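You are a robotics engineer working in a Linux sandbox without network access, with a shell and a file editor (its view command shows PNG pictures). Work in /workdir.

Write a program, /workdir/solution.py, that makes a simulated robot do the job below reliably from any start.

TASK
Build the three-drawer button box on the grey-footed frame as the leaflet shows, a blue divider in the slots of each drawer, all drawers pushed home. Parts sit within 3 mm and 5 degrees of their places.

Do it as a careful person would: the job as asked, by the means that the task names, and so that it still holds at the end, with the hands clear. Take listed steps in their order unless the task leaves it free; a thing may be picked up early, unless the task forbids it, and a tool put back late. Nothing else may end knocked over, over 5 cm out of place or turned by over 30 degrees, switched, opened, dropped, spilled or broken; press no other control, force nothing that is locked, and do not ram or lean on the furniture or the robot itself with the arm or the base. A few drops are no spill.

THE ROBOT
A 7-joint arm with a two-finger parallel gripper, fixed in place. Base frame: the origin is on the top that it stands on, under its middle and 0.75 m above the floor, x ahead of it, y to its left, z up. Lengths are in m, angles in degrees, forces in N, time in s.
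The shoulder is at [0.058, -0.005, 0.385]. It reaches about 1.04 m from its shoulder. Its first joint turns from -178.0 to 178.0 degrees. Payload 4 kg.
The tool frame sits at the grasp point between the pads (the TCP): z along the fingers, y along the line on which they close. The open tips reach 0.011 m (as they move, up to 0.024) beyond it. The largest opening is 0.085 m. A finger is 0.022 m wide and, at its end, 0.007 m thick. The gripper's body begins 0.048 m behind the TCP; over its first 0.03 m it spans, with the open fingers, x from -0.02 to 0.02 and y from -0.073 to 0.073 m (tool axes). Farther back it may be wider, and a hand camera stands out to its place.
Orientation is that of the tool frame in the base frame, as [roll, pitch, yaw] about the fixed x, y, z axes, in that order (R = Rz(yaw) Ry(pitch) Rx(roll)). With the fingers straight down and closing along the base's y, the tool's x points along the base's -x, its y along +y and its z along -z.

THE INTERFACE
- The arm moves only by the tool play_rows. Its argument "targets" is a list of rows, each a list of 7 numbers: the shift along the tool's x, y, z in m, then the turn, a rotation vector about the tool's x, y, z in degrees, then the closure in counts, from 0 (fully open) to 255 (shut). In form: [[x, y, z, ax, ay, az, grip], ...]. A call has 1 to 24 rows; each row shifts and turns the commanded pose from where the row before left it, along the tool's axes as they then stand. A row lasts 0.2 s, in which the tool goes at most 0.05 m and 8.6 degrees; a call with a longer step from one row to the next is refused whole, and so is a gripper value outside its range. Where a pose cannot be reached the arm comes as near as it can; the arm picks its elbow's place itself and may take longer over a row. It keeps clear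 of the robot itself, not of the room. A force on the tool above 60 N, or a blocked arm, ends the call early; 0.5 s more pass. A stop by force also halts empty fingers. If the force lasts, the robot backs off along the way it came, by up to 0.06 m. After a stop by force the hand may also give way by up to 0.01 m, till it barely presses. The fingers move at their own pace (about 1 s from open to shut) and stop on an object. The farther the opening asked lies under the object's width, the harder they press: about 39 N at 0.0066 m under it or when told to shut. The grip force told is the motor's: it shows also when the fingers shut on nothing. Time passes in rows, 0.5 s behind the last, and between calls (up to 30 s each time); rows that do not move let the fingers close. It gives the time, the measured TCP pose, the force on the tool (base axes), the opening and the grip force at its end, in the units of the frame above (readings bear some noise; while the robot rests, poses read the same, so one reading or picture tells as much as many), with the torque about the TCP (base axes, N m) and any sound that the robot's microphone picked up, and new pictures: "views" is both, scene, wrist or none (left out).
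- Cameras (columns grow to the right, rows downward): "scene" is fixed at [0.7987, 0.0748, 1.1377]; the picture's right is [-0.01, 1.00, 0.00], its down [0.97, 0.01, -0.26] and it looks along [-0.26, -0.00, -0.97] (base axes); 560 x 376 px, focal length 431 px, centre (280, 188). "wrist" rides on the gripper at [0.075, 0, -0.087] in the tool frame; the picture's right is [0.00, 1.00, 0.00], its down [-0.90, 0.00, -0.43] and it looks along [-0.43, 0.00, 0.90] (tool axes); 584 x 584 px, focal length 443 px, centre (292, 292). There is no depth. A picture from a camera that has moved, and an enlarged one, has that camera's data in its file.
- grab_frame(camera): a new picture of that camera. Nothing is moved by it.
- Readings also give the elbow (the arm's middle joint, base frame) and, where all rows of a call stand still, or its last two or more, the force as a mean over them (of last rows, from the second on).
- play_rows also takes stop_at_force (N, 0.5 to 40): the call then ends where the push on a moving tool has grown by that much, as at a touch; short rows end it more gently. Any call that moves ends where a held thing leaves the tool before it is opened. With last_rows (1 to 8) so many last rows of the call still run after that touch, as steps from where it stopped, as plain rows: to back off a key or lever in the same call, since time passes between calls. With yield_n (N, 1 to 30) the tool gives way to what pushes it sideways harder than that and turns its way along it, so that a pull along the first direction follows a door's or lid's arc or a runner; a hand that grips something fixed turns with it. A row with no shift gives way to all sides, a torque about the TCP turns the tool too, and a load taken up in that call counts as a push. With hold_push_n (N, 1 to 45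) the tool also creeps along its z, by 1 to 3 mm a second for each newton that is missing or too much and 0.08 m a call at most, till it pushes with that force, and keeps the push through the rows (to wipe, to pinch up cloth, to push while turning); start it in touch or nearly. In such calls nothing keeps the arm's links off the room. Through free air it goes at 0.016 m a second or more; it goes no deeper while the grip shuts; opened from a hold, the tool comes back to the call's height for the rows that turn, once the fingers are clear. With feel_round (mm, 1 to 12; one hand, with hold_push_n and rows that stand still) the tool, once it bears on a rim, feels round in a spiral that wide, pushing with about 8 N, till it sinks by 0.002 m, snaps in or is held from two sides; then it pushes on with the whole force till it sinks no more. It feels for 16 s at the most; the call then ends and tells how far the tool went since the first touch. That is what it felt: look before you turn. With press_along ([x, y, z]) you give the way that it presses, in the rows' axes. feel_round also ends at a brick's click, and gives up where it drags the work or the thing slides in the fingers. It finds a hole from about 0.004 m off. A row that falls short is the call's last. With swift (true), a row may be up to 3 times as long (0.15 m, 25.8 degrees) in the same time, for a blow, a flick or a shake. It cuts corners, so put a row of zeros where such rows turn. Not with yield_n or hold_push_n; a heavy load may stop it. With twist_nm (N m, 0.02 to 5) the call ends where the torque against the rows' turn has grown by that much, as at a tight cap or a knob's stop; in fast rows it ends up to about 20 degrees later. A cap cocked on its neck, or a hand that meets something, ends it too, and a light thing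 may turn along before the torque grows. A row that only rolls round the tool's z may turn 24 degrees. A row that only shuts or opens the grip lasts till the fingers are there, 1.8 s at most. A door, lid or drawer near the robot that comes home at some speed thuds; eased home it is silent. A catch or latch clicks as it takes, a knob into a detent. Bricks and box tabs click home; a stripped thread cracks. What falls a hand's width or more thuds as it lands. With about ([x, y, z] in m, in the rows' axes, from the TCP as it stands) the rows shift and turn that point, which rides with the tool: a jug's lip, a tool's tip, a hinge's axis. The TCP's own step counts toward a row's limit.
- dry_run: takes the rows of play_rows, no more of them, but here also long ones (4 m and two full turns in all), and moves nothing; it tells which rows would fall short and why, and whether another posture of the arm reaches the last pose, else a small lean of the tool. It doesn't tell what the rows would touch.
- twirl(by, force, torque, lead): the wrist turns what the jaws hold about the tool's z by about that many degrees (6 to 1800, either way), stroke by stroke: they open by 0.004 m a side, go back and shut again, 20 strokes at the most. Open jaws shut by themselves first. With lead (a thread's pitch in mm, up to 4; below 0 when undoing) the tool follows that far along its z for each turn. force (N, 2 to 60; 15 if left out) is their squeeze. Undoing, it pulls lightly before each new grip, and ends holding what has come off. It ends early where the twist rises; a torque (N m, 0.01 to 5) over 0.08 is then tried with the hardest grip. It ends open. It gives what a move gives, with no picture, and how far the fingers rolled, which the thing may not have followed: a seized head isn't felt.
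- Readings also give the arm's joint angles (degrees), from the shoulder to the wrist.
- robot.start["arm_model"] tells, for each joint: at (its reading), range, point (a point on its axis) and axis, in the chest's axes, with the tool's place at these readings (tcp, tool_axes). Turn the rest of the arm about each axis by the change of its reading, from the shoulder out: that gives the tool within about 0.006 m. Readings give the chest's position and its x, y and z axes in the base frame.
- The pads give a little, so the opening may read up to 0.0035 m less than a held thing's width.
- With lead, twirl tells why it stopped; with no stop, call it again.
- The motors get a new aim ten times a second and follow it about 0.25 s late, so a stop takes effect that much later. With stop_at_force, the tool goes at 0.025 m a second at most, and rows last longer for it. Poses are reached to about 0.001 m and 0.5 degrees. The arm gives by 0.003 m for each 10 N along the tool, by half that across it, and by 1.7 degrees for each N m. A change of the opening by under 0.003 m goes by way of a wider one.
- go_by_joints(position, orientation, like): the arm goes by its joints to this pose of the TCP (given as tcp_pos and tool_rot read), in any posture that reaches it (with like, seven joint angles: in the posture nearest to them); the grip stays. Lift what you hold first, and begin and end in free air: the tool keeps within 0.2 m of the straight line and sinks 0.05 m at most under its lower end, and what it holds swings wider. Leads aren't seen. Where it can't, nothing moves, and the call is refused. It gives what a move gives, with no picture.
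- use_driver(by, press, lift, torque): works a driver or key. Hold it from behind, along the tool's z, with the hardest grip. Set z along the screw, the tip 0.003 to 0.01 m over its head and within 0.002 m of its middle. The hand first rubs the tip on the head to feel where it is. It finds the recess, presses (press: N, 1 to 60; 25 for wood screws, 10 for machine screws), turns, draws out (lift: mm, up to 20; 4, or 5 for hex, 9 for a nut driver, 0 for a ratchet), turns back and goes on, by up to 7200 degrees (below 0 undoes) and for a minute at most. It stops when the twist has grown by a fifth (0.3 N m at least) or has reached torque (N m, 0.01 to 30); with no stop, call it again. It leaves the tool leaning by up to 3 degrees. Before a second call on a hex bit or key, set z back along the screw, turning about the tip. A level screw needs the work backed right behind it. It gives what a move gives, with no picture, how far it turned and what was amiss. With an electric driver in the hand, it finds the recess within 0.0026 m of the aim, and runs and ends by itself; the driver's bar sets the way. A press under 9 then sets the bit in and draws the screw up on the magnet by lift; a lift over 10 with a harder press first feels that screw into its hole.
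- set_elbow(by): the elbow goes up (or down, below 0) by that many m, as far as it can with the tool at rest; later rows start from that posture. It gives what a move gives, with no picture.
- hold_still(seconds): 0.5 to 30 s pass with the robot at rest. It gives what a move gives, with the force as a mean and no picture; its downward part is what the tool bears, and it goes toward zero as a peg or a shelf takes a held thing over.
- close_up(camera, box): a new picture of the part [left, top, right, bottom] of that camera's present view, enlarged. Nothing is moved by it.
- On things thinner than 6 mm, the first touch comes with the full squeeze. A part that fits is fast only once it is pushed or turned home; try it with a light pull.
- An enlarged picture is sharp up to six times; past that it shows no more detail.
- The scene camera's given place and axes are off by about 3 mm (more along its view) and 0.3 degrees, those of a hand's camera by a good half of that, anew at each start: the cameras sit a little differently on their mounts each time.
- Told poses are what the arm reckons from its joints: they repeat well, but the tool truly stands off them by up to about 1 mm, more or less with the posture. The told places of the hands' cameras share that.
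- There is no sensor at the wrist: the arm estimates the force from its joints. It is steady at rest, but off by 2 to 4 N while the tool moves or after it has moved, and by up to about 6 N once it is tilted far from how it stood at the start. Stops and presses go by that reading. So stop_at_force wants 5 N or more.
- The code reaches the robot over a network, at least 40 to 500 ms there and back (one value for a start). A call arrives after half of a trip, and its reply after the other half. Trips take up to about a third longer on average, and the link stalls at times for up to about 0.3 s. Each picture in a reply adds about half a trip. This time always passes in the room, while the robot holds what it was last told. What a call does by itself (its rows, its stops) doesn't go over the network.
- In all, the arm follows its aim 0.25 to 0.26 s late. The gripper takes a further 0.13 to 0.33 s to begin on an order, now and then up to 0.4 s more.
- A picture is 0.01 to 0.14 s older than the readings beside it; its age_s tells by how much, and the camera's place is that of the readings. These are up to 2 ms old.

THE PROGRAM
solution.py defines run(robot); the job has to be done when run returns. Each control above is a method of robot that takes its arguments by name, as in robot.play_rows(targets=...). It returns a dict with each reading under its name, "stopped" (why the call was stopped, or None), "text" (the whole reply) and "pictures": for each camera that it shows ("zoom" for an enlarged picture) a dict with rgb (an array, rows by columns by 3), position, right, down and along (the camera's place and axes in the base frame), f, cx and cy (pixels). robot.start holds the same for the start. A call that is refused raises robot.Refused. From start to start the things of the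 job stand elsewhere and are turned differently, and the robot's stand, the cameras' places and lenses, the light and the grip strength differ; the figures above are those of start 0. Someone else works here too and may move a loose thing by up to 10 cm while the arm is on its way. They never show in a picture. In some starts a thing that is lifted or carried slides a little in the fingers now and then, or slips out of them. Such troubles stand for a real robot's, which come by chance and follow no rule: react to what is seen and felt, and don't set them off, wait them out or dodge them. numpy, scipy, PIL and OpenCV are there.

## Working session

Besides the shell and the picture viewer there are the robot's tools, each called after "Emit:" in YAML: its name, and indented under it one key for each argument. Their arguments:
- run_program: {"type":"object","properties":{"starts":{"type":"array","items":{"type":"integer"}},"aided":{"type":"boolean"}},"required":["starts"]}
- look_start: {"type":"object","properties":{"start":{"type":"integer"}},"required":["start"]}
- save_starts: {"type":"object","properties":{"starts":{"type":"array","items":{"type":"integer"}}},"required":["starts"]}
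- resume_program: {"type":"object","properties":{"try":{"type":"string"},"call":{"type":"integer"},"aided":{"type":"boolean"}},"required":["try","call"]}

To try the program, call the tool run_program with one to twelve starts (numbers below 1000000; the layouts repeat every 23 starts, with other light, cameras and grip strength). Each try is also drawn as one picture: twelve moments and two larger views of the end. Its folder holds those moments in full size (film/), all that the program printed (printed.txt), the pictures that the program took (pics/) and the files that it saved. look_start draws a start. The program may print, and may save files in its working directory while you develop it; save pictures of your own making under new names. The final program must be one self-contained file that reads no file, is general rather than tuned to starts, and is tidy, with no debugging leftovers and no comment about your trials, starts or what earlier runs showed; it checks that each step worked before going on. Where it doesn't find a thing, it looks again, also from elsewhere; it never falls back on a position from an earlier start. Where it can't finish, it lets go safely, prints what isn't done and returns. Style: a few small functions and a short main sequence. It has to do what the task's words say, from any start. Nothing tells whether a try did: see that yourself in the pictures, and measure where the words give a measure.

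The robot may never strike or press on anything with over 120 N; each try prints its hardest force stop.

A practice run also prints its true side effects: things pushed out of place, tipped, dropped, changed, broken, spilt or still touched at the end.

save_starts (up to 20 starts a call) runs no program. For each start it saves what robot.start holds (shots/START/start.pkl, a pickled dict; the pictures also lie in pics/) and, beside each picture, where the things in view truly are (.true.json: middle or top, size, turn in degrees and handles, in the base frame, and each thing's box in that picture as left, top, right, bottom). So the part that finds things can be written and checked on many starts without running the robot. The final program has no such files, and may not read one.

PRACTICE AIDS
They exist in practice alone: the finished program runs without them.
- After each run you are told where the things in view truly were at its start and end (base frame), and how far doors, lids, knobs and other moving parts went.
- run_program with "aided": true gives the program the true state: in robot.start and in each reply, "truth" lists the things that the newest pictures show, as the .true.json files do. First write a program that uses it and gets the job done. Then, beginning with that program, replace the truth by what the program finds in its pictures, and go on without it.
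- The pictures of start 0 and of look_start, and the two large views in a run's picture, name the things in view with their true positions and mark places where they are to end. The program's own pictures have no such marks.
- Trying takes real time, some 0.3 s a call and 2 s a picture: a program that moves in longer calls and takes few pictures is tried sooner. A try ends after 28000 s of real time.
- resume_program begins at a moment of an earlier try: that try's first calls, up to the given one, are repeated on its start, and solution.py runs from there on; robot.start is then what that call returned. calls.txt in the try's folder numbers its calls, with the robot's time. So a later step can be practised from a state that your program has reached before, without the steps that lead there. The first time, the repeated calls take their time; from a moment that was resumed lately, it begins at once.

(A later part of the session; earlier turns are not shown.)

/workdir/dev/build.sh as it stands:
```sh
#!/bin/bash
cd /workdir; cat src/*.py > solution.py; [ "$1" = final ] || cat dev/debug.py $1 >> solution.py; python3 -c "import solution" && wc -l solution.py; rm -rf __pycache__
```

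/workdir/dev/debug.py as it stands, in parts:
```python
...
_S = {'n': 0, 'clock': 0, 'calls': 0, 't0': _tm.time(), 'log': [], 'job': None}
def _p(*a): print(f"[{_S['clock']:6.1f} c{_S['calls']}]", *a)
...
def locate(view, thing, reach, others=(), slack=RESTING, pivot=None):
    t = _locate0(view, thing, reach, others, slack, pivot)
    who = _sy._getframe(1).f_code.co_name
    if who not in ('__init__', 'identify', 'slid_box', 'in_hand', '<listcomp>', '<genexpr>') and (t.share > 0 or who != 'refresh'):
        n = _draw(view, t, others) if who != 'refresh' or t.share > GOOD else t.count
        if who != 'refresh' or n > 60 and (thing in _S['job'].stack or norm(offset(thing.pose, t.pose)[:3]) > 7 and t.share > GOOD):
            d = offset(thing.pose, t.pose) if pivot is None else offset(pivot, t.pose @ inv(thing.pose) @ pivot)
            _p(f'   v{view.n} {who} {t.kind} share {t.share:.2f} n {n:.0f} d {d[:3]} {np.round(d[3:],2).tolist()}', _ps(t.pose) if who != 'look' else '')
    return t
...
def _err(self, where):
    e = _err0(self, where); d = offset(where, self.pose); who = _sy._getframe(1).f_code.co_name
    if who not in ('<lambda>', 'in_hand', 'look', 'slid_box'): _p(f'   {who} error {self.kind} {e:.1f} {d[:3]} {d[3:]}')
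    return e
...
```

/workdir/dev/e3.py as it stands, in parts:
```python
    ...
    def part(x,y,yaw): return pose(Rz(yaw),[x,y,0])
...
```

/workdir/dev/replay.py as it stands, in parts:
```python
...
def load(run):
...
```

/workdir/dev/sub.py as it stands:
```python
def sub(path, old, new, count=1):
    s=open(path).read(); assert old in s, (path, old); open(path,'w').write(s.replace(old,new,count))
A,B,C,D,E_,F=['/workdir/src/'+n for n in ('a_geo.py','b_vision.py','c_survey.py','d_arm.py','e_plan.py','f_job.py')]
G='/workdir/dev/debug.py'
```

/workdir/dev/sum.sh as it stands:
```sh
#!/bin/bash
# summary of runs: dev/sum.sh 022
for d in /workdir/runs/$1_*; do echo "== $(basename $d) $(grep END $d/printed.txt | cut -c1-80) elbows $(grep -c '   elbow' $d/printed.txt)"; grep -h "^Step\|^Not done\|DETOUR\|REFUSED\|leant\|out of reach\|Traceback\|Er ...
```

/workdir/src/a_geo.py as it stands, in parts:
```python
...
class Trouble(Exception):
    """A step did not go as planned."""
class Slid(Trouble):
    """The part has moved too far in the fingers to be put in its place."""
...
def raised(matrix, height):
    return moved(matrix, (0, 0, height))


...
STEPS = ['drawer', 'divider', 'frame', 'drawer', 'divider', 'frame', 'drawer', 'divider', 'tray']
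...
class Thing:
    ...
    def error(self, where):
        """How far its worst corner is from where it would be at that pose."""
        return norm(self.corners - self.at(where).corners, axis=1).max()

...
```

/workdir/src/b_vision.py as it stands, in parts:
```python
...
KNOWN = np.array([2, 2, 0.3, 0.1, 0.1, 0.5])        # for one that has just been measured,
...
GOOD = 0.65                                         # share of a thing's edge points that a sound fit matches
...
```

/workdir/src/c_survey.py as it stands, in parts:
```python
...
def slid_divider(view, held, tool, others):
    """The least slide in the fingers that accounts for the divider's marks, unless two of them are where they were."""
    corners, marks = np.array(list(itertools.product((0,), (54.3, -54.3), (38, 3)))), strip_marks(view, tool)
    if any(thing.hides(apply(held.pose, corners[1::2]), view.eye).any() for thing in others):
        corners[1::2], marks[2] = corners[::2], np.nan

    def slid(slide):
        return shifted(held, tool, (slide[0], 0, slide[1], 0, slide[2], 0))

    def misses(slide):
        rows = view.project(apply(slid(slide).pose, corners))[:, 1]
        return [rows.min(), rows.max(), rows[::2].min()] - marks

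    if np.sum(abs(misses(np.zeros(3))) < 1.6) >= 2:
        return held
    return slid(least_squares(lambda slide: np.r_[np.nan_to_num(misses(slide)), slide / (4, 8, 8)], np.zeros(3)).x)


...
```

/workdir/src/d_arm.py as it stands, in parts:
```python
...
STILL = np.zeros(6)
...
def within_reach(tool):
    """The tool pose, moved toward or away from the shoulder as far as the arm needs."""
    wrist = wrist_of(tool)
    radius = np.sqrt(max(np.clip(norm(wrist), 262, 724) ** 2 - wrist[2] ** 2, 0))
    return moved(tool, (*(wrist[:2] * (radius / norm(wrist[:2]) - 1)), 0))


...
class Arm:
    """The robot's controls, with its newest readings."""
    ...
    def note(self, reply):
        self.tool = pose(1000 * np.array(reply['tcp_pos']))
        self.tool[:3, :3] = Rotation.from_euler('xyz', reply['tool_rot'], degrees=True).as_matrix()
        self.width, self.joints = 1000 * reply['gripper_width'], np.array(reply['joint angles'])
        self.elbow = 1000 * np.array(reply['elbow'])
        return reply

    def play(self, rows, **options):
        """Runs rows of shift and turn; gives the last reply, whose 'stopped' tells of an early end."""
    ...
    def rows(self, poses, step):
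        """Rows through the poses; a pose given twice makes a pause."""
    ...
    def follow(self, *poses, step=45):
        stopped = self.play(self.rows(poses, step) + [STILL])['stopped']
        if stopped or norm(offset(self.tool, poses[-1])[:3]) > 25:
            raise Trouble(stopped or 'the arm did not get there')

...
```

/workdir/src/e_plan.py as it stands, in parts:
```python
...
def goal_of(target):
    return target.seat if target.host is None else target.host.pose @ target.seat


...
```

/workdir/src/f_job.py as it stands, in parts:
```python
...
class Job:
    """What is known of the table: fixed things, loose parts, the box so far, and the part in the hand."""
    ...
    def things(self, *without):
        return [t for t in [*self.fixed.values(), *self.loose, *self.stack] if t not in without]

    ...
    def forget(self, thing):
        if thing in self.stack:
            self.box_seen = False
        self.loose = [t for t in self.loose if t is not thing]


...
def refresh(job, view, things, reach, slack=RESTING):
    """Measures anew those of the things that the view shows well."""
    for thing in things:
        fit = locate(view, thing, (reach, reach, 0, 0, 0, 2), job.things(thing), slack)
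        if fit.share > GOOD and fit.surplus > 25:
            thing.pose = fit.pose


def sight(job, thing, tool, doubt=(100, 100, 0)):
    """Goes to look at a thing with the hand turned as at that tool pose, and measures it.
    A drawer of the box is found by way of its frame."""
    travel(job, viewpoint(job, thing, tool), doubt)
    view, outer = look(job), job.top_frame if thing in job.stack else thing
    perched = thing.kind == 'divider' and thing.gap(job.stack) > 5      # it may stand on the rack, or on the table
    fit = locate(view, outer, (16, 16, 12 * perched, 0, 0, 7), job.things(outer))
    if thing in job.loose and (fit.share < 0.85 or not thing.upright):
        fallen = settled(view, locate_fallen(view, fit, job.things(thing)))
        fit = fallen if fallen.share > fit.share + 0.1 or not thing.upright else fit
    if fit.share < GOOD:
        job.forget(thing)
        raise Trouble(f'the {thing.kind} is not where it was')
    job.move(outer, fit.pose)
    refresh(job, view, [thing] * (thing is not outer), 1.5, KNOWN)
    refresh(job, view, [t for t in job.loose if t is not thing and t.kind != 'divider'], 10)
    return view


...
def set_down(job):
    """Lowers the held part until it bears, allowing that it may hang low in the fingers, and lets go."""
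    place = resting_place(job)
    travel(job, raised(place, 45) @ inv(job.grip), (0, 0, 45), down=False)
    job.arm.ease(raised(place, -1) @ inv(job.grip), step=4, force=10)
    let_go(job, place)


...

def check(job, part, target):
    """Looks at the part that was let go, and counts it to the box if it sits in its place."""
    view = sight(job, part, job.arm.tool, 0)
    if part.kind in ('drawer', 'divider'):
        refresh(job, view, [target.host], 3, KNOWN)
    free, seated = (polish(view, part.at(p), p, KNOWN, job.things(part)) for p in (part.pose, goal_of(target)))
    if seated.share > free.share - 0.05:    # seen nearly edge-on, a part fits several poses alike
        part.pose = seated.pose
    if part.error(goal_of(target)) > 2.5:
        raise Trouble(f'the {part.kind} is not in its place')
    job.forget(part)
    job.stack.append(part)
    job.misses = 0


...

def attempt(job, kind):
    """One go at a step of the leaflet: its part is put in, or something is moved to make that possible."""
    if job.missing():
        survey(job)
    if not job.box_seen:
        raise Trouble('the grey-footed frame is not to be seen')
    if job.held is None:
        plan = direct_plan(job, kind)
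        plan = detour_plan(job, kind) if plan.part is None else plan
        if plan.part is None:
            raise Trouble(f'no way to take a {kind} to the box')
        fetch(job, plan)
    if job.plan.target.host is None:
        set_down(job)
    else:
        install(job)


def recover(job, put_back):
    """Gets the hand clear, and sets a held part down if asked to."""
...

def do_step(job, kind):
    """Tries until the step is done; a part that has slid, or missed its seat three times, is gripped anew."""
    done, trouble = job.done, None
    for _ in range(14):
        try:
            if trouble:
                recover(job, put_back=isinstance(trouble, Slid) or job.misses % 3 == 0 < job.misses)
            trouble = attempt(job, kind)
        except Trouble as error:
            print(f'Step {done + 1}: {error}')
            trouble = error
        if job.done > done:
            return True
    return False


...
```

```bash
cd /workdir && grep -A60 "attempt 7 divider" runs/023_start10/printed.txt | head -52 | cut -c1-200; echo; grep -h "in_hand divider.*SLID" runs/02[0-4]*/printed.txt | cut -c1-150
```

```text
[ 474.8 c230] attempt 7 divider
[ 474.8 c230] fetch divider [666.1 377.5   6. ] yaw -135.23 tilt -0.00,0.00 at [-0.  -3.6 43. ] down [ 0.2 -0.2 -1. ] roll 0 w 3 cost 5.4 joints [ 35.9  22.1  26.9 122.  -15.9  39.2  19.6]
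[ 479.9 c232]    elbow [33.7, 32.6, 5.2, 101.8, 2.1, 40.9, -41.9]
[ 484.8 c235]    v55 sight divider share 0.99 n 157 d [ 3.  -1.7 -0.5] [0.02, -0.05, 0.4] [662.8 376.6   5.5] yaw -134.83 tilt 0.05,0.02
[ 484.8 c235]    fetch error divider 3.8 [ 3.  -1.7 -0.5] [ 0.  -0.1  0.4]
[ 489.2 c237]    ease 35 left [ 0.3  0.3 -0.2] [-0.  -0.1 -0.2] F [0.6, -1.1, -1.8]
[ 492.2 c239] insert divider pull 0 misses 0 w 2.7 joints [ 43.9  75.6  19.   38.4  -3.7  65.3 -82.8]
[ 504.0 c244]    elbow [0.8, 20.8, -10.0, 118.9, -9.5, 41.0, 97.5]
[ 507.4 c247]    v56 in_hand divider share 0.97 n 115 d [ 0. -0.  0.] [-0.05, 0.0, -0.13]  [173.5 572.5 299. ]
[ 507.4 c247]    v56 sight frame share 0.96 n 216 d [-0.1  0.4  0.5] [0.02, 0.07, -0.07] [381.   95.9 107.7] yaw 17.88 tilt -0.10,0.02
[ 507.4 c247]    v56 refresh drawer share 0.93 n 290 d [ 0.6 -0.   0.1] [-0.03, -0.0, 0.1] [381.9  95.1 111.8] yaw 17.99 tilt -0.10,-0.01
[ 511.5 c250]    v57 in_hand divider share 0.98 n 122 d [-3.9  0.1  0.7] [-0.02, 2.17, -0.04] SLID [174.5 572.5 207. ]
[ 511.5 c250]    v57 refresh drawer share 0.85 n 203 d [ 0.2 -0.2 -0.1] [-0.01, -0.01, 0.0] [382.1  95.  111.7] yaw 17.99 tilt -0.09,-0.02
[ 522.2 c255]    ease 47 left [-0.1  0.  -1.2] [-0.1 -0.3 -0.1] F [0.7, -3.0, 2.6]
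[ 523.1 c256]    v58 in_hand divider share 0.79 n 115 d [ -4.7  -0.  -26.9] [0.1, 28.91, 0.07] SLID [174.5 573.5 300. ]
[ 523.1 c256]    insert error divider 57.7 [ 0.  11.7 31.1] [29.1  0.1 -0.2]
Step 8: the divider did not go home
[ 523.1 c256] recover put_back False w 2.7
[ 525.2 c257] attempt 7 divider
[ 525.2 c257] insert divider pull 0 misses 1 w 2.7 joints [ -6.   25.  -14.3 121.8 -11.   37.1 109.5]
[ 530.2 c260]    v59 in_hand divider share 0.66 n 134 d [-0.  -0.1  0. ] [-0.01, 0.0, 0.11]  [174.5 572.5 302. ]
[ 530.2 c260]    v59 sight frame share 0.91 n 217 d [-0.1 -0.2 -0.4] [0.1, -0.12, 0.13] [381.   95.7 107.4] yaw 18.02 tilt 0.02,0.12
[ 530.2 c260]    v59 refresh drawer share 0.86 n 234 d [0.4 0.3 0. ] [-0.06, -0.0, -0.03] [381.6  95.2 111.4] yaw 17.99 tilt 0.03,0.06
[ 534.5 c263]    v60 in_hand divider share 0.70 n 134 d [-0. -0.  0.] [-0.02, 0.0, 0.01]  [174.5 572.5 254. ]
[ 534.5 c263]    v60 refresh drawer share 0.85 n 193 d [ 0.4 -0.1  0.1] [-0.06, -0.05, 0.04] [382.   95.2 111.4] yaw 18.03 tilt 0.08,0.01
[ 540.1 c267]    STOP stopped in row 4: the force on the tool changed by as much a [-0.5, 1.1, 0.0] [0.3843, 0.0889, 0.1763] [47.2, 31.0, 17.6, 124.3, 22.5, 33.0, 56.7]
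[ 540.1 c267]    ease 48 left [ -1.5   4.2 -45.2] [ 0.1  5.6 -0.1] F [-0.5, 1.1, 0.0]
[ 541.0 c268]    v61 in_hand divider share 0.64 n 109 d [-0.  -0.5  0. ] [-0.28, 0.0, -0.37]  [189.5 563.5 203. ]
[ 541.0 c268]    insert error divider 49.5 [-0.2 -5.4 44. ] [-5.6 -0.3  0.3]
Step 8: the divider did not go home
[ 541.0 c268] recover put_back False w 2.7
[ 543.0 c269] attempt 7 divider
[ 543.0 c269] insert divider pull 0 misses 2 w 2.7 joints [ 46.8  25.7  16.7 122.6  21.9  39.7  58.8]
[ 547.1 c272]    v62 in_hand divider share 0.66 n 169 d [-6.1  0.8 23.7] [-1.08, -23.02, 0.2] SLID [179.5 563.5 191. ]
[ 547.1 c272]    v62 sight frame share 0.82 n 249 d [0.3 0.5 0. ] [0.0, -0.02, 0.06] [381.1  96.2 107.4] yaw 18.07 tilt 0.04,0.13
[ 547.1 c272]    v62 refresh drawer share 0.85 n 232 d [1.1 0.2 0.1] [-0.04, 0.01, -0.12] [382.4  95.8 111.4] yaw 17.95 tilt 0.04,0.09
[ 551.9 c275]    v63 in_hand divider share 0.98 n 131 d [-0.   0.4  0. ] [1.17, -0.0, 0.3]  [179.5 563.5 191. ]
[ 551.9 c275]    v63 refresh drawer share 0.79 n 192 d [-0.   0.4  0.3] [-0.02, 0.02, 0.09] [382.3  96.1 111.7] yaw 18.05 tilt 0.02,0.07
[ 562.6 c280]    ease 46 left [ 0.5 -0.  -1.1] [-0.2  0.3 -0.3] F [0.1, -2.7, 1.9]
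[ 563.5 c281]    v64 in_hand divider share 0.99 n 74 d [0. 0. 0.] [0.16, 0.0, -0.11]  [191.5 563.5 274. ]
[ 563.5 c281]    insert error divider 1.0 [ 0.1  0.7 -0. ] [-0.2  0.3 -0.1]
[ 563.5 c281] let_go [382.2  96.8 114.7] yaw 17.91 tilt -0.32,-0.12 joints [  6.5  30.1  -5.1 125.3  -9.6  26.1 105.4] ideal [ 11.3  30.1   0.  124.9   0.   26.   96.4]
[ 569.6 c285]    v65 sight divider share 0.95 n 122 d [ 1.3 -0.6 -2.5] [0.02, 0.03, -0.03] [383.5  96.7 112.2] yaw 17.88 tilt -0.35,-0.11
[ 569.6 c285]    v65 refresh drawer share 0.84 n 243 d [0.3 0.6 0.2] [-0.01, -0.04, -0.02] [382.4  96.7 111.9] yaw 18.03 tilt 0.06,0.06
[ 569.6 c285]    check error divider 0.4 [-0.   0.4 -0.1] [ 0.   0.  -0.1]
[ 569.6 c285] attempt 8 tray
[ 569.6 c285] fetch tray [ 128.1 -307.3   -0.2] yaw -106.43 tilt -0.14,-0.04 at [ 0.  58.5 32. ] down [-0.  0. -1.] roll 0 w 3 cost 2.0 joints [ -6.7   6.9  -4.5 132.6  -8.5  43.4 116.2]
[ 581.2 c289]    elbow [-46.7, 20.0, 33.3, 131.0, -20.1, 33.3, 3.7]
[ 584.1 c291]    elbow [-58.2, 21.3, 23.2, 126.9, -14.5, 34.5, -14.3]
[ 586.6 c293]    v66 sight tray share 0.94 n 315 d [ 2.3 -2.1 -0.1] [-0.15, -0.31, -0.06] [ 125.4 -308.9   -0.3] yaw -106.49 tilt 0.17,-0.19
[ 586.6 c293]    fetch error tray 3.2 [ 2.3 -2.1 -0.1] [-0.1 -0.3 -0.1]
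[ 591.3 c295]    ease 36 left [-0.   0.3  0.8] [ 0.2 -0.   0.2] F [1.1, -0.5, 0.1]

[ 303.3 c150]    v36 in_hand divider share 0.81 n 154 d [0.2 0.  2.2] [0.4, -0.37, -0.02] SLID [165.5 544.5 194. ]
[ 511.3 c259]    v57 in_hand divider share 0.91 n 142 d [ 0.  -0.1 -1.7] [0.34, -0.45, 0.08] SLID [155.5 507.5 235. ]
[ 118.5 c52]    v17 in_hand divider share 0.95 n 134 d [-0.1 -0.1 -1.9] [-0.44, 0.28, -0.19] SLID [159.5 524.5 187. ]
[ 481.4 c229]    v55 in_hand divider share 0.87 n 178 d [-0.6  0.2 -4.1] [0.59, -4.13, 0.06] SLID [172.5 534.5   nan]
[ 495.9 c237]    v57 in_hand divider share 0.89 n 211 d [ 3.9 -0.1 -0.4] [0.25, -1.72, -0.39] SLID [172.5 532.5 181. ]
[ 518.9 c249]    v61 in_hand divider share 0.80 n 183 d [-9.4 -0.4 -6.4] [-1.36, 13.59, -0.19] SLID [172.5 530.5 229. ]
[ 532.0 c257]    v63 in_hand divider share 0.83 n 178 d [-0.4 -0.1 -6.3] [0.03, 4.65, -0.04] SLID [172.5 533.5 251. ]
[ 552.7 c269]    v66 in_hand divider share 0.83 n 184 d [1.6 0.  7.4] [-0.11, -11.01, 0.17] SLID [172.5 542.5 207. ]
[ 324.4 c177]    v44 in_hand divider share 0.83 n 150 d [ 1. -0.  2.] [0.27, 0.08, -0.09] SLID [218.5 492.5 264. ]
[ 107.5 c49]    v17 in_hand divider share 0.97 n 141 d [ 1.  -0.1 -1.2] [-0.04, 0.18, -0.12] SLID [162.5 547.5 193. ]
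[ 296.1 c148]    v37 in_hand divider share 0.88 n 117 d [-0.6 -0.1 -1.1] [-0.46, 0.87, -0.1] SLID [163.5 544.5 197. ]
[ 511.5 c250]    v57 in_hand divider share 0.98 n 122 d [-3.9  0.1  0.7] [-0.02, 2.17, -0.04] SLID [174.5 572.5 207. ]
[ 523.1 c256]    v58 in_hand divider share 0.79 n 115 d [ -4.7  -0.  -26.9] [0.1, 28.91, 0.07] SLID [174.5 573.5 300. ]
[ 547.1 c272]    v62 in_hand divider share 0.66 n 169 d [-6.1  0.8 23.7] [-1.08, -23.02, 0.2] SLID [179.5 563.5 191. ]
[ 402.2 c221]    v56 in_hand divider share 0.91 n 140 d [ 1.6 -0.   2. ] [0.07, -0.38, 0.03] SLID [142.5 491.5 215. ]
[ 134.9 c69]    v19 in_hand divider share 0.96 n 99 d [0.6 0.1 1.8] [0.09, 1.35, -0.09] SLID [180.5 537.5 189. ]
[ 294.4 c160]    v38 in_hand divider share 1.00 n 130 d [0.  0.  4.3] [0.06, -0.42, -0.2] SLID [151.5 536.5 176. ]
[ 513.3 c276]    v60 in_hand divider share 0.97 n 134 d [ 0.7 -0.1 -1.8] [-0.03, -0.07, -0.1] SLID [138.5 503.5 217. ]
[ 410.9 c216]    v51 in_hand divider share 0.99 n 139 d [ 0.7  0.1 -1.5] [-0.11, 0.09, -0.04] SLID [145.5 499.5 224. ]
[ 253.3 c136]    v35 in_hand divider share 0.88 n 141 d [ 0.4  0.  -1.4] [0.03, 0.59, -0.08] SLID [172.5 553.5 207. ]
[ 207.5 c113]    v25 in_hand divider share 0.85 n 139 d [-0.4 -0.1 -1.1] [-0.01, 0.67, 0.04] SLID [157.5 549.5 188. ]
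[ 499.6 c286]    v62 in_hand divider share 0.90 n 146 d [-0.2  0.  -2.3] [0.03, 0.8, -0.04] SLID [141.5 502.5 225. ]
[ 127.8 c60]    v17 in_hand divider share 0.96 n 139 d [ 0.2  0.2 -1.8] [-0.08, 0.58, -0.24] SLID [156.5 498.5 238. ]
[ 331.3 c148]    v36 in_hand divider share 0.95 n 141 d [-0.2  0.2 -3.1] [-0.04, 0.65, -0.2] SLID [156.5 501.5 239. ]
[ 476.5 c226]    v53 in_hand divider share 0.94 n 140 d [-0.4  0.2 -0.6] [-0.02, 0.89, -0.24] SLID [160.5   nan 243. ]
[ 432.5 c239]    v56 in_hand divider share 0.79 n 218 d [ 0.9  0.  -0.9] [-0.12, -0.48, 0.11] SLID [166.5 550.5 195. ]
[ 549.7 c278]    v63 in_hand divider share 0.96 n 141 d [ 8.2 -0.  -2. ] [-0.2, -0.49, 0.05] SLID [137.5 537.5 157. ]
```

```bash
cd /workdir && cp -r src /tmp/src_v24 && python3 - <<'EOF'
exec(open('dev/sub.py').read())
sub(C, '''    """The least slide in the fingers that accounts for the divider's marks, unless two of them are where they were."""''',
'''    """The least slide in the fingers that accounts for the divider's marks, unless two of them are where they were.
    The crease is faint and easily mistaken, so it counts only if it nearly agrees."""''')
sub(C, '''        return [rows.min(), rows.max(), rows[::2].min()] - marks

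    if np.sum(abs(misses(np.zeros(3))) < 1.6) >= 2:
        return held
    return slid(least_squares(lambda slide: np.r_[np.nan_to_num(misses(slide)), slide / (4, 8, 8)], np.zeros(3)).x)
''', '''        top, bottom, crease = [rows.min(), rows.max(), rows[::2].min()] - marks
        return np.array([top, bottom, 3 * np.tanh(crease / 3)])

    if np.sum(abs(misses(np.zeros(3))) < 1.5) >= 2:
        return held
    fit = slid(least_squares(lambda slide: np.r_[np.nan_to_num(misses(slide)), slide / (3, 6, 3)], np.zeros(3)).x)
    if fit.error(held.pose) > 10:
        raise Slid('the divider has moved in the fingers')
    return fit
''')
sub(F, '''def sight(job, thing, tool, doubt=(100, 100, 0)):''', '''def refresh_drawer(job, view, drawer):
    """Measures the box's top drawer anew. If it has come out, it counts as a loose part again."""
    home, out = (locate(view, drawer, (1.5, reach, 0, 0, 0, 2), job.things(drawer), KNOWN, drawer.pose) for reach in (1.5, 24))
    if out.share > max(GOOD, home.share + 0.1) and out.error(drawer.pose) > 3:
        drawer.pose = out.pose
        job.loose.append(job.stack.pop())
        raise Trouble('the drawer has come out')
    refresh(job, view, [drawer], 1.5, KNOWN)


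def sight(job, thing, tool, doubt=(100, 100, 0)):''')
sub(F, '''    refresh(job, view, [thing] * (thing is not outer), 1.5, KNOWN)
''', '''    if thing is not outer:
        refresh_drawer(job, view, thing)
''')
sub(F, '''def check(job, part, target):
    """Looks at the part that was let go, and counts it to the box if it sits in its place."""
''', '''def in_place(job, part, target):
    """Whether the part that was let go is seen to sit in its place."""
''')
sub(F, '''    if part.error(goal_of(target)) > 2.5:
        raise Trouble(f'the {part.kind} is not in its place')
    job.forget(part)
    job.stack.append(part)
    job.misses = 0
''', '''    return part.error(goal_of(target)) < 2.8
''')
sub(F, '''    check(job, part, target)
''', '''    if not any(in_place(job, part, target) for _ in range(2)):
        raise Trouble(f'the {part.kind} is not in its place')
    job.forget(part)
    job.stack.append(part)
    job.misses = 0
''')
sub(F, '''def attempt(job, kind):
    """One go at a step of the leaflet: its part is put in, or something is moved to make that possible."""
''', '''def attempt(job, kind):
    """One go at a step of the leaflet: its part is put in, or something is set down to make that possible."""
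''')
sub(F, '''    if job.plan.target.host is None:
        set_down(job)''', '''    if job.plan.target.host is None or job.held.kind != kind:
        set_down(job)''')
s = open(F).read()
s = s[:s.index('def do_step(')] + '''def build(job):
    """Works through the steps; a part that has slid, or missed its seat three times, is gripped anew."""
    goes, trouble = collections.Counter(), None
    while job.done < len(STEPS) and goes[job.done] < 14:
        goes[job.done] += 1
        try:
            if trouble:
                recover(job, put_back=isinstance(trouble, Slid) or job.misses % 3 == 0 < job.misses)
            trouble = attempt(job, STEPS[job.done])
        except Trouble as error:
            print(f'Step {job.done + 1}: {error}')
            trouble = error


def run(robot):
    job = Job(robot)
    build(job)
    with contextlib.suppress(Trouble):
        recover(job, put_back=True)
    with contextlib.suppress(Trouble):
        job.arm.follow(within_reach(raised(job.arm.tool, 100)))
    if job.done < len(STEPS):
        print('Not done:', ', '.join(STEPS[job.done:]))
'''
open(F,'w').write(s)
sub(G, "'<listcomp>', '<genexpr>')", "'<listcomp>', '<genexpr>', 'refresh_drawer')")
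sub(G, "'look', 'slid_box')", "'look', 'slid_box', 'slid_divider')")
EOF
cat > dev/sab.py <<'EOF'

# ---- practice only: lets go of chosen parts on the way, to exercise the search and the pick-up of fallen parts
import json as _js
_glide0 = Arm.glide
def _glide(self, path):
    job = _S['job']
    if 'drops' not in _S:
        spec = _js.load(open('/workdir/dev/sab.json'))
        rng = np.random.default_rng(int(self.robot.start['pictures']['scene']['rgb'].sum()) + spec.get('seed', 0))
        _S['drops'] = {int(s): int(rng.integers(*spec['rows'][STEPS[s] != 'divider'])) for group, n in spec['groups'] for s in rng.choice(group, n, replace=False)}
        _p('LET-GO PLAN', _S['drops'])
    if job and job.held is not None and job.done in _S['drops']:
        n = _S['drops'].pop(job.done); rows = self.rows([path[0], *path], 45)[:n]
        t = [[*map(float, r / [1000, 1000, 1000, 1, 1, 1]), 255 if k < len(rows) - 3 else 225] for k, r in enumerate(rows)]
        self.note(self.robot.play_rows(targets=t)); self.play([STILL])
        _p('LET GO ON PURPOSE', job.held.kind, self.tool[:3, 3]); raise Trouble('let go on purpose')
    _glide0(self, path)
Arm.glide = _glide
EOF
echo '{"groups":[[[1,4,7],1]],"rows":[[6,12],[7,18]]}' > dev/sab.json; dev/build.sh dev/sab.py; sed -i 's/^for d in/for d in/; s/\^Step/^Step\\|LET GO/' dev/sum.sh
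```

```text
1437 solution.py
```

Emit:
run_program:
  starts: [20,6,17,7]

```text
start 20: the program ran to its end; ended at 668 s after 270 calls; force stops 0; side effects: none; picture: runs/027_start20/film.png
truly, at the start (base frame, m): grey-footed drawer frame middle [0.242, 0.375, 0.033], turned -10.0 degrees; white drawer frame middle [0.223, 0.144, 0.029], turned 95.0 degrees; white drawer frame middle [0.443, 0.133, 0.029], turned 69.0 degrees; white top tray middle [0.341, -0.069, 0.013], turned 139.0 degrees; frosted drawer middle [0.446, 0.319, 0.022], turned 158.0 degrees; blue divider middle [0.252, 0.605, 0.025], turned 90.0 degrees; frosted drawer middle [0.442, 0.481, 0.022], turned 96.0 degrees; blue divider middle [0.252, 0.645, 0.025], turned 90.0 degrees; frosted drawer middle [0.418, 0.716, 0.022], turned -56.0 degrees; blue divider middle [0.252, 0.685, 0.025], turned 90.0 degrees
truly, at the end (base frame, m): grey-footed drawer frame middle [0.242, 0.377, 0.033], turned -10.0 degrees; white drawer frame middle [0.242, 0.376, 0.137], turned -10.0 degrees; white drawer frame middle [0.242, 0.376, 0.087], turned -10.0 degrees; white top tray middle [0.341, -0.069, 0.013], turned 139.0 degrees; frosted drawer middle [0.24, 0.366, 0.084], turned -10.0 degrees; blue divider middle [0.464, 0.286, 0.002], turned 149.0 degrees; frosted drawer middle [0.241, 0.366, 0.134], turned -10.0 degrees; blue divider middle [0.242, 0.375, 0.084], turned -10.0 degrees
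et there
[ 587.7 c242] recover put_back False w 17.9
[ 589.0 c243] attempt 7 divider
[ 589.0 c243] fetch divider [251.7 631.2  20.1] yaw 166.94 tilt -57.30,-0.00 at [-22.5  22.1  19. ] down [ 0.7  0.2 -0.7] roll 0 w 38 cost 12.7 joints [ 74.6  72.1  10.2  28.7  -3.6 117.3  10.7] DETOUR to [479.  252.   54.3] yaw 90.00 tilt 0.00,-57.30
[ 598.4 c244]    TEXT ['out of reach, approached as far as the arm can: row 3 (row 3: joint 6 at its end (1 is at the shoulder); short by 0.003 m and 3.0 degrees)']
Step 8: the arm did not get there
[ 598.4 c244] recover put_back False w 17.9
[ 599.8 c245] attempt 7 divider
[ 599.8 c245] fetch divider [251.7 631.2  20.1] yaw 166.94 tilt -57.30,-0.00 at [-22.5  22.1  19. ] down [ 0.7  0.2 -0.7] roll 0 w 38 cost 12.7 joints [ 75.9  72.5  10.5  27.5  -1.6 117.2  14.1] DETOUR to [479.  252.   54.3] yaw 90.00 tilt 0.00,-57.30
[ 616.4 c249]    v53 sight divider share 0.97 n 86 d [ 1.7  0.6 -0.5] [-0.17, 0.01, 0.03] [252.1 631.8  18.4] yaw 40.61 tilt -57.30,0.03
[ 616.4 c249]    v53 fallen divider share 0.96 surplus 44 blue 0.96 mid [255.8 613.2  18.5] low 17.0 up [-1.0, 0.0, -0.0]
[ 616.4 c249]    fetch error divider 1.8 [ 1.6  0.1 -0.5] [-0.3 -0.   0. ]
[ 623.7 c252]    ease 40 left [-0.9 -1.1 -3.1] [ 0.1  0.1 -0. ] F [-0.4, 1.0, 9.7]
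[ 628.4 c255] set_down w 38.0
[ 646.8 c259]    STOP stopped in row 15: the held thing left the tool; the command [2.7, 0.8, 5.8] [0.4611, 0.2315, 0.1024] [-10.5, 56.4, -17.3, 114.1, -71.2, 32.5, 158.8]
[ 646.8 c259]    ease 221 left [ -1.1  -1.1 -72.4] [-0.3 -0.  -0.1] F [2.7, 0.8, 5.8]
[ 646.8 c259] let_go [479.  252.   54.3] yaw 90.00 tilt 0.00,-57.30 joints [-10.5  56.4 -17.3 114.1 -71.2  32.5 158.8] ideal [  2.6  54.4   0.  114.1   0.    9.3  87.5]
[ 648.5 c260] attempt 7 divider
[ 648.5 c260] fetch divider [479.  252.   54.3] yaw 90.00 tilt 0.00,-57.30 at [ 0.  10.1 41.7] down [ 0.7  0.  -0.7] roll 0 w 3 cost 8.9 joints [-10.5  56.4 -17.3 114.1 -71.2  32.5 158.8]
[ 657.9 c264]    elbow [102.8, 34.1, 65.8, 143.6, -175.2, 14.6, 130.6]
[ 660.6 c266]    elbow [109.4, 37.3, 70.5, 143.3, -176.4, 8.9, 123.1]
[ 663.9 c268]    v54 sight divider share 0.22 n 218 d [17.8 -6.4 10. ] [0.07, 4.94, -0.12] [469.  269.8  60.7] yaw 85.06 tilt 0.11,-57.30
[ 663.9 c268]    v54 fallen divider share 0.33 surplus -22 blue 0.71 mid [457.  278.9  42.2] low -12.1 up [0.0, 1.0, 0.0]
Step 8: the divider is not where it was
[ 663.9 c268] recover put_back True w 17.9
Not done: divider, tray
[ 667.5 c270] END real 748 done 7

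start 6: the program ran to its end; ended at 495 s after 269 calls; force stops 0; side effects: none; picture: runs/027_start6/film.png
truly, at the start (base frame, m): grey-footed drawer frame middle [0.386, 0.148, 0.033], turned 132.0 degrees; white drawer frame middle [0.268, 0.005, 0.029], turned 48.0 degrees; white drawer frame middle [0.401, -0.147, 0.029], turned 118.0 degrees; white top tray middle [0.21, -0.254, 0.013], turned 65.0 degrees; frosted drawer middle [0.542, 0.224, 0.022], turned 118.0 degrees; blue divider middle [0.606, 0.32, 0.025], turned 45.0 degrees; frosted drawer middle [0.523, -0.034, 0.022], turned -152.0 degrees; blue divider middle [0.634, 0.349, 0.025], turned 45.0 degrees; frosted drawer middle [0.773, 0.25, 0.022], turned 169.0 degrees; blue divider middle [0.662, 0.377, 0.025], turned 45.0 degrees; leaflet middle [0.288, 0.431, 0.133], turned 44.0 degrees
truly, at the end (base frame, m): grey-footed drawer frame middle [0.384, 0.146, 0.033], turned 132.0 degrees; white drawer frame middle [0.386, 0.147, 0.137], turned 132.0 degrees; white drawer frame middle [0.385, 0.147, 0.087], turned 132.0 degrees; white top tray middle [0.386, 0.148, 0.171], turned 132.0 degrees; frosted drawer middle [0.393, 0.155, 0.034], turned 132.0 degrees; frosted drawer middle [0.393, 0.154, 0.084], turned 132.0 degrees; frosted drawer middle [0.393, 0.154, 0.134], turned 132.0 degrees; blue divider middle [0.386, 0.148, 0.134], turned -48.0 degrees; leaflet middle [0.288, 0.431, 0.133], turned 44.0 degrees
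tilt -0.38,-0.13 joints [ 27.   38.3  -0.4 107.2   4.9  49.6  10.6] ideal [ 27.9  38.7   0.  106.3   0.   50.   13.7]
[ 449.6 c242]    v57 sight divider share 0.99 n 165 d [0.2 0.2 0.1] [0.05, -0.18, -0.05] [385.3 147.  114.5] yaw -48.35 tilt -0.20,-0.09
[ 449.6 c242]    v57 refresh drawer share 0.87 n 340 d [ 0.   0.1 -0.3] [-0.11, 0.05, 0.1] [385.6 147.1 111. ] yaw 131.90 tilt 0.13,0.19
[ 449.6 c242]    in_place error divider 0.5 [-0.3 -0.3  0.1] [-0.  -0.  -0.2]
[ 449.6 c242] attempt 8 tray
[ 449.6 c242] fetch tray [ 209.2 -257.5   -0.1] yaw 65.21 tilt -0.20,0.04 at [  0.  -58.5  32. ] down [-0. -0. -1.] roll 0 w 3 cost 1.6 joints [ 21.3  32.9   0.1 101.1   5.8  60.8  16.9]
[ 459.2 c247]    v58 sight tray share 0.98 n 316 d [ 2.7  0.7 -0.3] [0.04, -0.17, -0.04] [ 209.7 -254.7   -0.4] yaw 65.17 tilt -0.03,0.07
[ 459.2 c247]    fetch error tray 2.9 [ 2.7  0.7 -0.3] [ 0.  -0.2 -0. ]
[ 463.6 c249]    ease 35 left [ 0.2 -0.2 -0.1] [ 0.1 -0.1  0. ] F [1.8, 2.8, -0.4]
[ 466.1 c251]    v59 fetch tray share 0.87 n 150 d [ 0.  -0.2  0. ] [-1.21, 0.0, 0.07] [ 209.9 -254.7   -1.8] yaw 65.13 tilt -0.03,-1.21
[ 466.1 c251]    v59 fetch tray share 0.96 n 151 d [ 0.3  0.  -0.1] [0.07, -0.1, -0.06] [ 209.9 -254.5   -1.7] yaw 65.19 tilt -0.13,-1.14
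[ 467.7 c252] insert tray pull 0 misses 0 w 2.7 joints [-54.7  46.8  -0.8 126.    5.5   7.5 113.9]
[ 475.1 c255]    v60 in_hand tray share 0.94 n 147 d [ 0.  -0.1 -0. ] [0.07, 0.0, 0.0]  
[ 475.1 c255]    v60 sight frame share 0.84 n 147 d [ 0.3 -0.3 -0.8] [0.04, 0.06, -0.16] [385.1 146.5 107. ] yaw 131.68 tilt 0.13,0.31
[ 479.2 c258]    v61 in_hand tray share 0.90 n 147 d [-0.  0. -0.] [-0.1, 0.0, 0.02]  
[ 479.2 c258]    v61 refresh frame share 0.94 n 71 d [ 0.2 -1.  -0. ] [-0.02, 0.03, 0.16] [385.7 147.4 107. ] yaw 131.83 tilt 0.10,0.29
[ 485.4 c262]    ease 13 left [-0.3  0.2 -1.5] [ 0.2  0.1 -0.2] F [2.1, 3.0, 2.6]
[ 486.3 c263]    v62 in_hand tray share 0.94 n 147 d [ 0. -0. -0.] [0.19, 0.0, -0.09]  
[ 486.3 c263]    insert error tray 0.8 [-0.3 -0.1  0.5] [ 0.   0.1 -0.1]
[ 486.3 c263] let_go [386.3 147.3 157.5] yaw 131.75 tilt -0.03,0.33 joints [ 11.5  34.2 -21.9 108.2  18.3  42.4  87.8] ideal [ 27.3  32.3   0.  108.    0.   41.  104.4]
[ 492.2 c267]    v63 sight tray share 0.89 n 320 d [ 0.3 -0.   0. ] [-0.11, 0.01, -0.03] [386.1 147.5 157.5] yaw 131.72 tilt -0.04,0.22
[ 492.2 c267]    in_place error tray 0.5 [-0.  -0.1  0.4] [-0.   0.  -0.1]
[ 492.2 c267] recover put_back True w 18.0
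[ 495.1 c269] END real 555 done 9

start 17: the program ran to its end; ended at 425 s after 228 calls; force stops 0; side effects: none; picture: runs/027_start17/film.png
truly, at the start (base frame, m): grey-footed drawer frame middle [0.521, 0.209, 0.033], turned -179.0 degrees; white drawer frame middle [0.785, 0.395, 0.029], turned 88.0 degrees; white drawer frame middle [0.527, 0.373, 0.029], turned 86.0 degrees; white top tray middle [0.92, 0.179, 0.013], turned -9.0 degrees; frosted drawer middle [0.35, 0.142, 0.022], turned -98.0 degrees; blue divider middle [0.245, 0.202, 0.025], turned 180.0 degrees; frosted drawer middle [0.34, 0.379, 0.022], turned -154.0 degrees; blue divider middle [0.205, 0.202, 0.025], turned 180.0 degrees; frosted drawer middle [0.114, 0.368, 0.022], turned 83.0 degrees; blue divider middle [0.165, 0.202, 0.025], turned 180.0 degrees; leaflet middle [0.397, -0.084, 0.133], turned -171.0 degrees
truly, at the end (base frame, m): grey-footed drawer frame middle [0.521, 0.206, 0.033], turned -179.0 degrees; white drawer frame middle [0.521, 0.208, 0.137], turned -179.0 degrees; white drawer frame middle [0.521, 0.208, 0.087], turned -179.0 degrees; white top tray middle [0.92, 0.179, 0.013], turned -9.0 degrees; frosted drawer middle [0.521, 0.218, 0.084], turned -179.0 degrees; frosted drawer middle [0.522, 0.218, 0.034], turned -179.0 degrees; frosted drawer middle [0.52, 0.218, 0.134], turned -179.0 degrees; blue divider middle [0.167, 0.219, 0.02], turned 54.0 degrees
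 0.15 tilt -0.02,0.12
[ 352.0 c201]    fetch error divider 3.3 [ 1.8  2.5 -0.8] [0.1 0.  0.1]
[ 356.2 c203]    ease 35 left [ 0.1 -0.3 -0.1] [ 0.   0.1 -0.1] F [0.2, 0.3, 0.7]
[ 359.0 c205] insert divider pull 0 misses 0 w 2.8 joints [86.8 61.6 14.8 99.7 -2.2 63.6 17.4]
[ 361.3 c206]    TEXT ['heard: thud']
[ 362.4 c207] LET GO ON PURPOSE divider [179.4 240.3 241.4]
Step 8: let go on purpose
[ 362.4 c207] recover put_back False w 0.0
[ 364.8 c209] attempt 7 divider
[ 364.8 c209] survey {'divider': 1}
[ 369.6 c214]    v53 identify divider share 0.47 surplus 5 blue 0.03 n 217 [193.8 228.2   6. ] yaw 0.53 tilt -0.01,0.00
[ 369.6 c214]    v53 fallen divider share 0.84 surplus 86 blue 0.95 mid [161.2 210.9   7.8] low 1.7 up [-1.0, -0.07, -0.05]
Step 8: no way to take a divider to the box
[ 369.6 c214] recover put_back False w 18.0
[ 375.3 c215] attempt 7 divider
Step 8: no way to take a divider to the box
[ 375.3 c215] recover put_back False w 18.0
[ 379.3 c216] attempt 7 divider
Step 8: no way to take a divider to the box
[ 379.3 c216] recover put_back False w 18.0
[ 383.3 c217] attempt 7 divider
Step 8: no way to take a divider to the box
[ 383.3 c217] recover put_back False w 18.0
[ 387.4 c218] attempt 7 divider
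Step 8: no way to take a divider to the box
[ 387.4 c218] recover put_back False w 18.0
[ 391.5 c219] attempt 7 divider
Step 8: no way to take a divider to the box
[ 391.5 c219] recover put_back False w 18.0
[ 395.5 c220] attempt 7 divider
Step 8: no way to take a divider to the box
[ 395.5 c220] recover put_back False w 18.0
[ 399.5 c221] attempt 7 divider
Step 8: no way to take a divider to the box
[ 399.5 c221] recover put_back False w 18.0
[ 403.6 c222] attempt 7 divider
Step 8: no way to take a divider to the box
[ 403.6 c222] recover put_back False w 18.0
[ 407.7 c223] attempt 7 divider
Step 8: no way to take a divider to the box
[ 407.7 c223] recover put_back False w 18.0
[ 411.6 c224] attempt 7 divider
Step 8: no way to take a divider to the box
[ 411.6 c224] recover put_back False w 18.0
[ 415.4 c225] attempt 7 divider
Step 8: no way to take a divider to the box
[ 415.4 c225] recover put_back False w 18.0
[ 419.4 c226] attempt 7 divider
Step 8: no way to take a divider to the box
[ 419.4 c226] recover put_back True w 18.0
[ 424.9 c228]    TEXT ['out of reach, approached as far as the arm can: row 3 (row 3: joint 6 at its end (1 is at the shoulder); short by 0.018 m and 0.0 degrees)']
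Not done: divider, tray
[ 424.9 c228] END real 534 done 7

start 7: the program ran to its end; ended at 754 s after 368 calls; force stops 0; side effects: none; picture: runs/027_start7/film.png
truly, at the start (base frame, m): grey-footed drawer frame middle [0.439, 0.035, 0.033], turned -118.0 degrees; white drawer frame middle [0.282, 0.152, 0.029], turned -84.0 degrees; white drawer frame middle [0.306, -0.125, 0.029], turned 128.0 degrees; white top tray middle [0.109, -0.225, 0.013], turned 85.0 degrees; frosted drawer middle [0.4, 0.283, 0.022], turned 54.0 degrees; blue divider middle [0.535, 0.391, 0.025], turned 45.0 degrees; frosted drawer middle [0.629, 0.177, 0.022], turned 82.0 degrees; blue divider middle [0.563, 0.419, 0.025], turned 45.0 degrees; frosted drawer middle [0.757, 0.387, 0.022], turned -27.0 degrees; blue divider middle [0.592, 0.448, 0.025], turned 45.0 degrees
truly, at the end (base frame, m): grey-footed drawer frame middle [0.44, 0.034, 0.033], turned -118.0 degrees; white drawer frame middle [0.439, 0.035, 0.137], turned -118.0 degrees; white drawer frame middle [0.439, 0.035, 0.087], turned -118.0 degrees; white top tray middle [0.109, -0.225, 0.013], turned 85.0 degrees; frosted drawer middle [0.431, 0.04, 0.134], turned -118.0 degrees; blue divider middle [0.443, 0.25, 0.002], turned 88.0 degrees; leaflet middle [0.29, 0.519, 0.133], turned 42.0 degrees
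56.  -24.9  90.4 127.9] DETOUR to [446.6 281.4  54.3] yaw 45.00 tilt 0.00,57.30
[ 705.1 c346]    v69 sight divider share 0.97 n 128 d [-0.8 -0.7 -0.5] [0.15, 0.02, -0.03] [424.2 260.6   1.7] yaw -164.94 tilt -57.30,-0.03
[ 705.1 c346]    v69 fallen divider share 0.97 surplus 67 blue 0.99 mid [437.2 246.7   1.7] low 0.2 up [-1.0, -0.0, -0.0]
[ 705.1 c346]    v69 refresh tray share 0.86 n 156 d [ 12.6 -15.9  -0.5] [-0.07, -0.07, -1.08] [  85.6 -240.9   -2.4] yaw -94.04 tilt 0.15,-0.00
[ 705.1 c346]    fetch error divider 1.3 [-0.8 -0.7 -0.5] [ 0.2 -0.   0. ]
[ 709.5 c348]    STOP stopped in row 7: the force on the tool changed by as much a [0.3, -0.5, 2.5] [0.4211, 0.2317, 0.0222] [46.7, 82.3, 27.8, 53.0, -18.8, 93.9, 19.3]
[ 709.5 c348]    ease 27 left [-0.  -0.1 -3.4] [-0.   0.1 -0. ] F [0.3, -0.5, 2.5]
[ 713.4 c351] set_down w 38.0
[ 719.6 c353]    elbow [16.8, 61.9, -7.6, 140.7, 13.4, -64.1, 16.9]
[ 722.8 c354]    ease 46 left [-0.8 -0.4 -1.4] [ 0.2 -0.1 -0.3] F [-1.1, 0.4, 6.3]
[ 722.8 c354] let_go [446.6 281.4  54.3] yaw 45.00 tilt 0.00,57.30 joints [ 17.7  70.2  -6.3 137.4  13.8 -69.1  17.1] ideal [ 24.2  69.4   0.  136.9   0.  -69.4  20.5]
[ 724.2 c355] attempt 7 divider
[ 724.2 c355] fetch divider [446.6 281.4  54.3] yaw 45.00 tilt 0.00,57.30 at [ -0.  -10.1  41.7] down [-0.5  0.5 -0.7] roll 0 w 3 cost 7.7 joints [ 17.7  70.7  -6.2 137.4  13.9 -69.7  17.3]
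[ 732.6 c357]    elbow [-25.3, 40.5, -46.8, 121.8, -61.4, 13.0, 123.1]
[ 736.3 c359]    elbow [-0.9, 48.6, -11.7, 82.1, -36.7, 69.0, 125.7]
[ 740.6 c362]    v70 sight divider share 0.23 n 181 d [ 34.  -18.4  -4.9] [0.01, 0.15, 0.05] [467.1 308.9  35.9] yaw 45.15 tilt 0.05,57.30
[ 740.6 c362]    v70 fallen divider share 0.77 surplus 7 blue 0.02 mid [463.  306.3 -30.6] low -87.6 up [-0.1, 0.89, -0.44]
[ 740.6 c362]    fetch error divider 104.1 [ 30.7 -76.5 -23. ] [26.2 -3.4 -5. ]
Step 8: the divider lies otherwise than it seemed
[ 740.6 c362] recover put_back False w 52.8
[ 742.0 c363] attempt 7 divider
Step 8: no way to take a divider to the box
[ 742.0 c363] recover put_back False w 52.8
[ 744.7 c364] attempt 7 divider
Step 8: no way to take a divider to the box
[ 744.7 c364] recover put_back False w 52.8
[ 747.3 c365] attempt 7 divider
Step 8: no way to take a divider to the box
[ 747.3 c365] recover put_back False w 52.8
[ 750.0 c366] attempt 7 divider
Step 8: no way to take a divider to the box
[ 750.0 c366] recover put_back True w 52.8
Not done: divider, tray
[ 754.0 c368] END real 802 done 7
```

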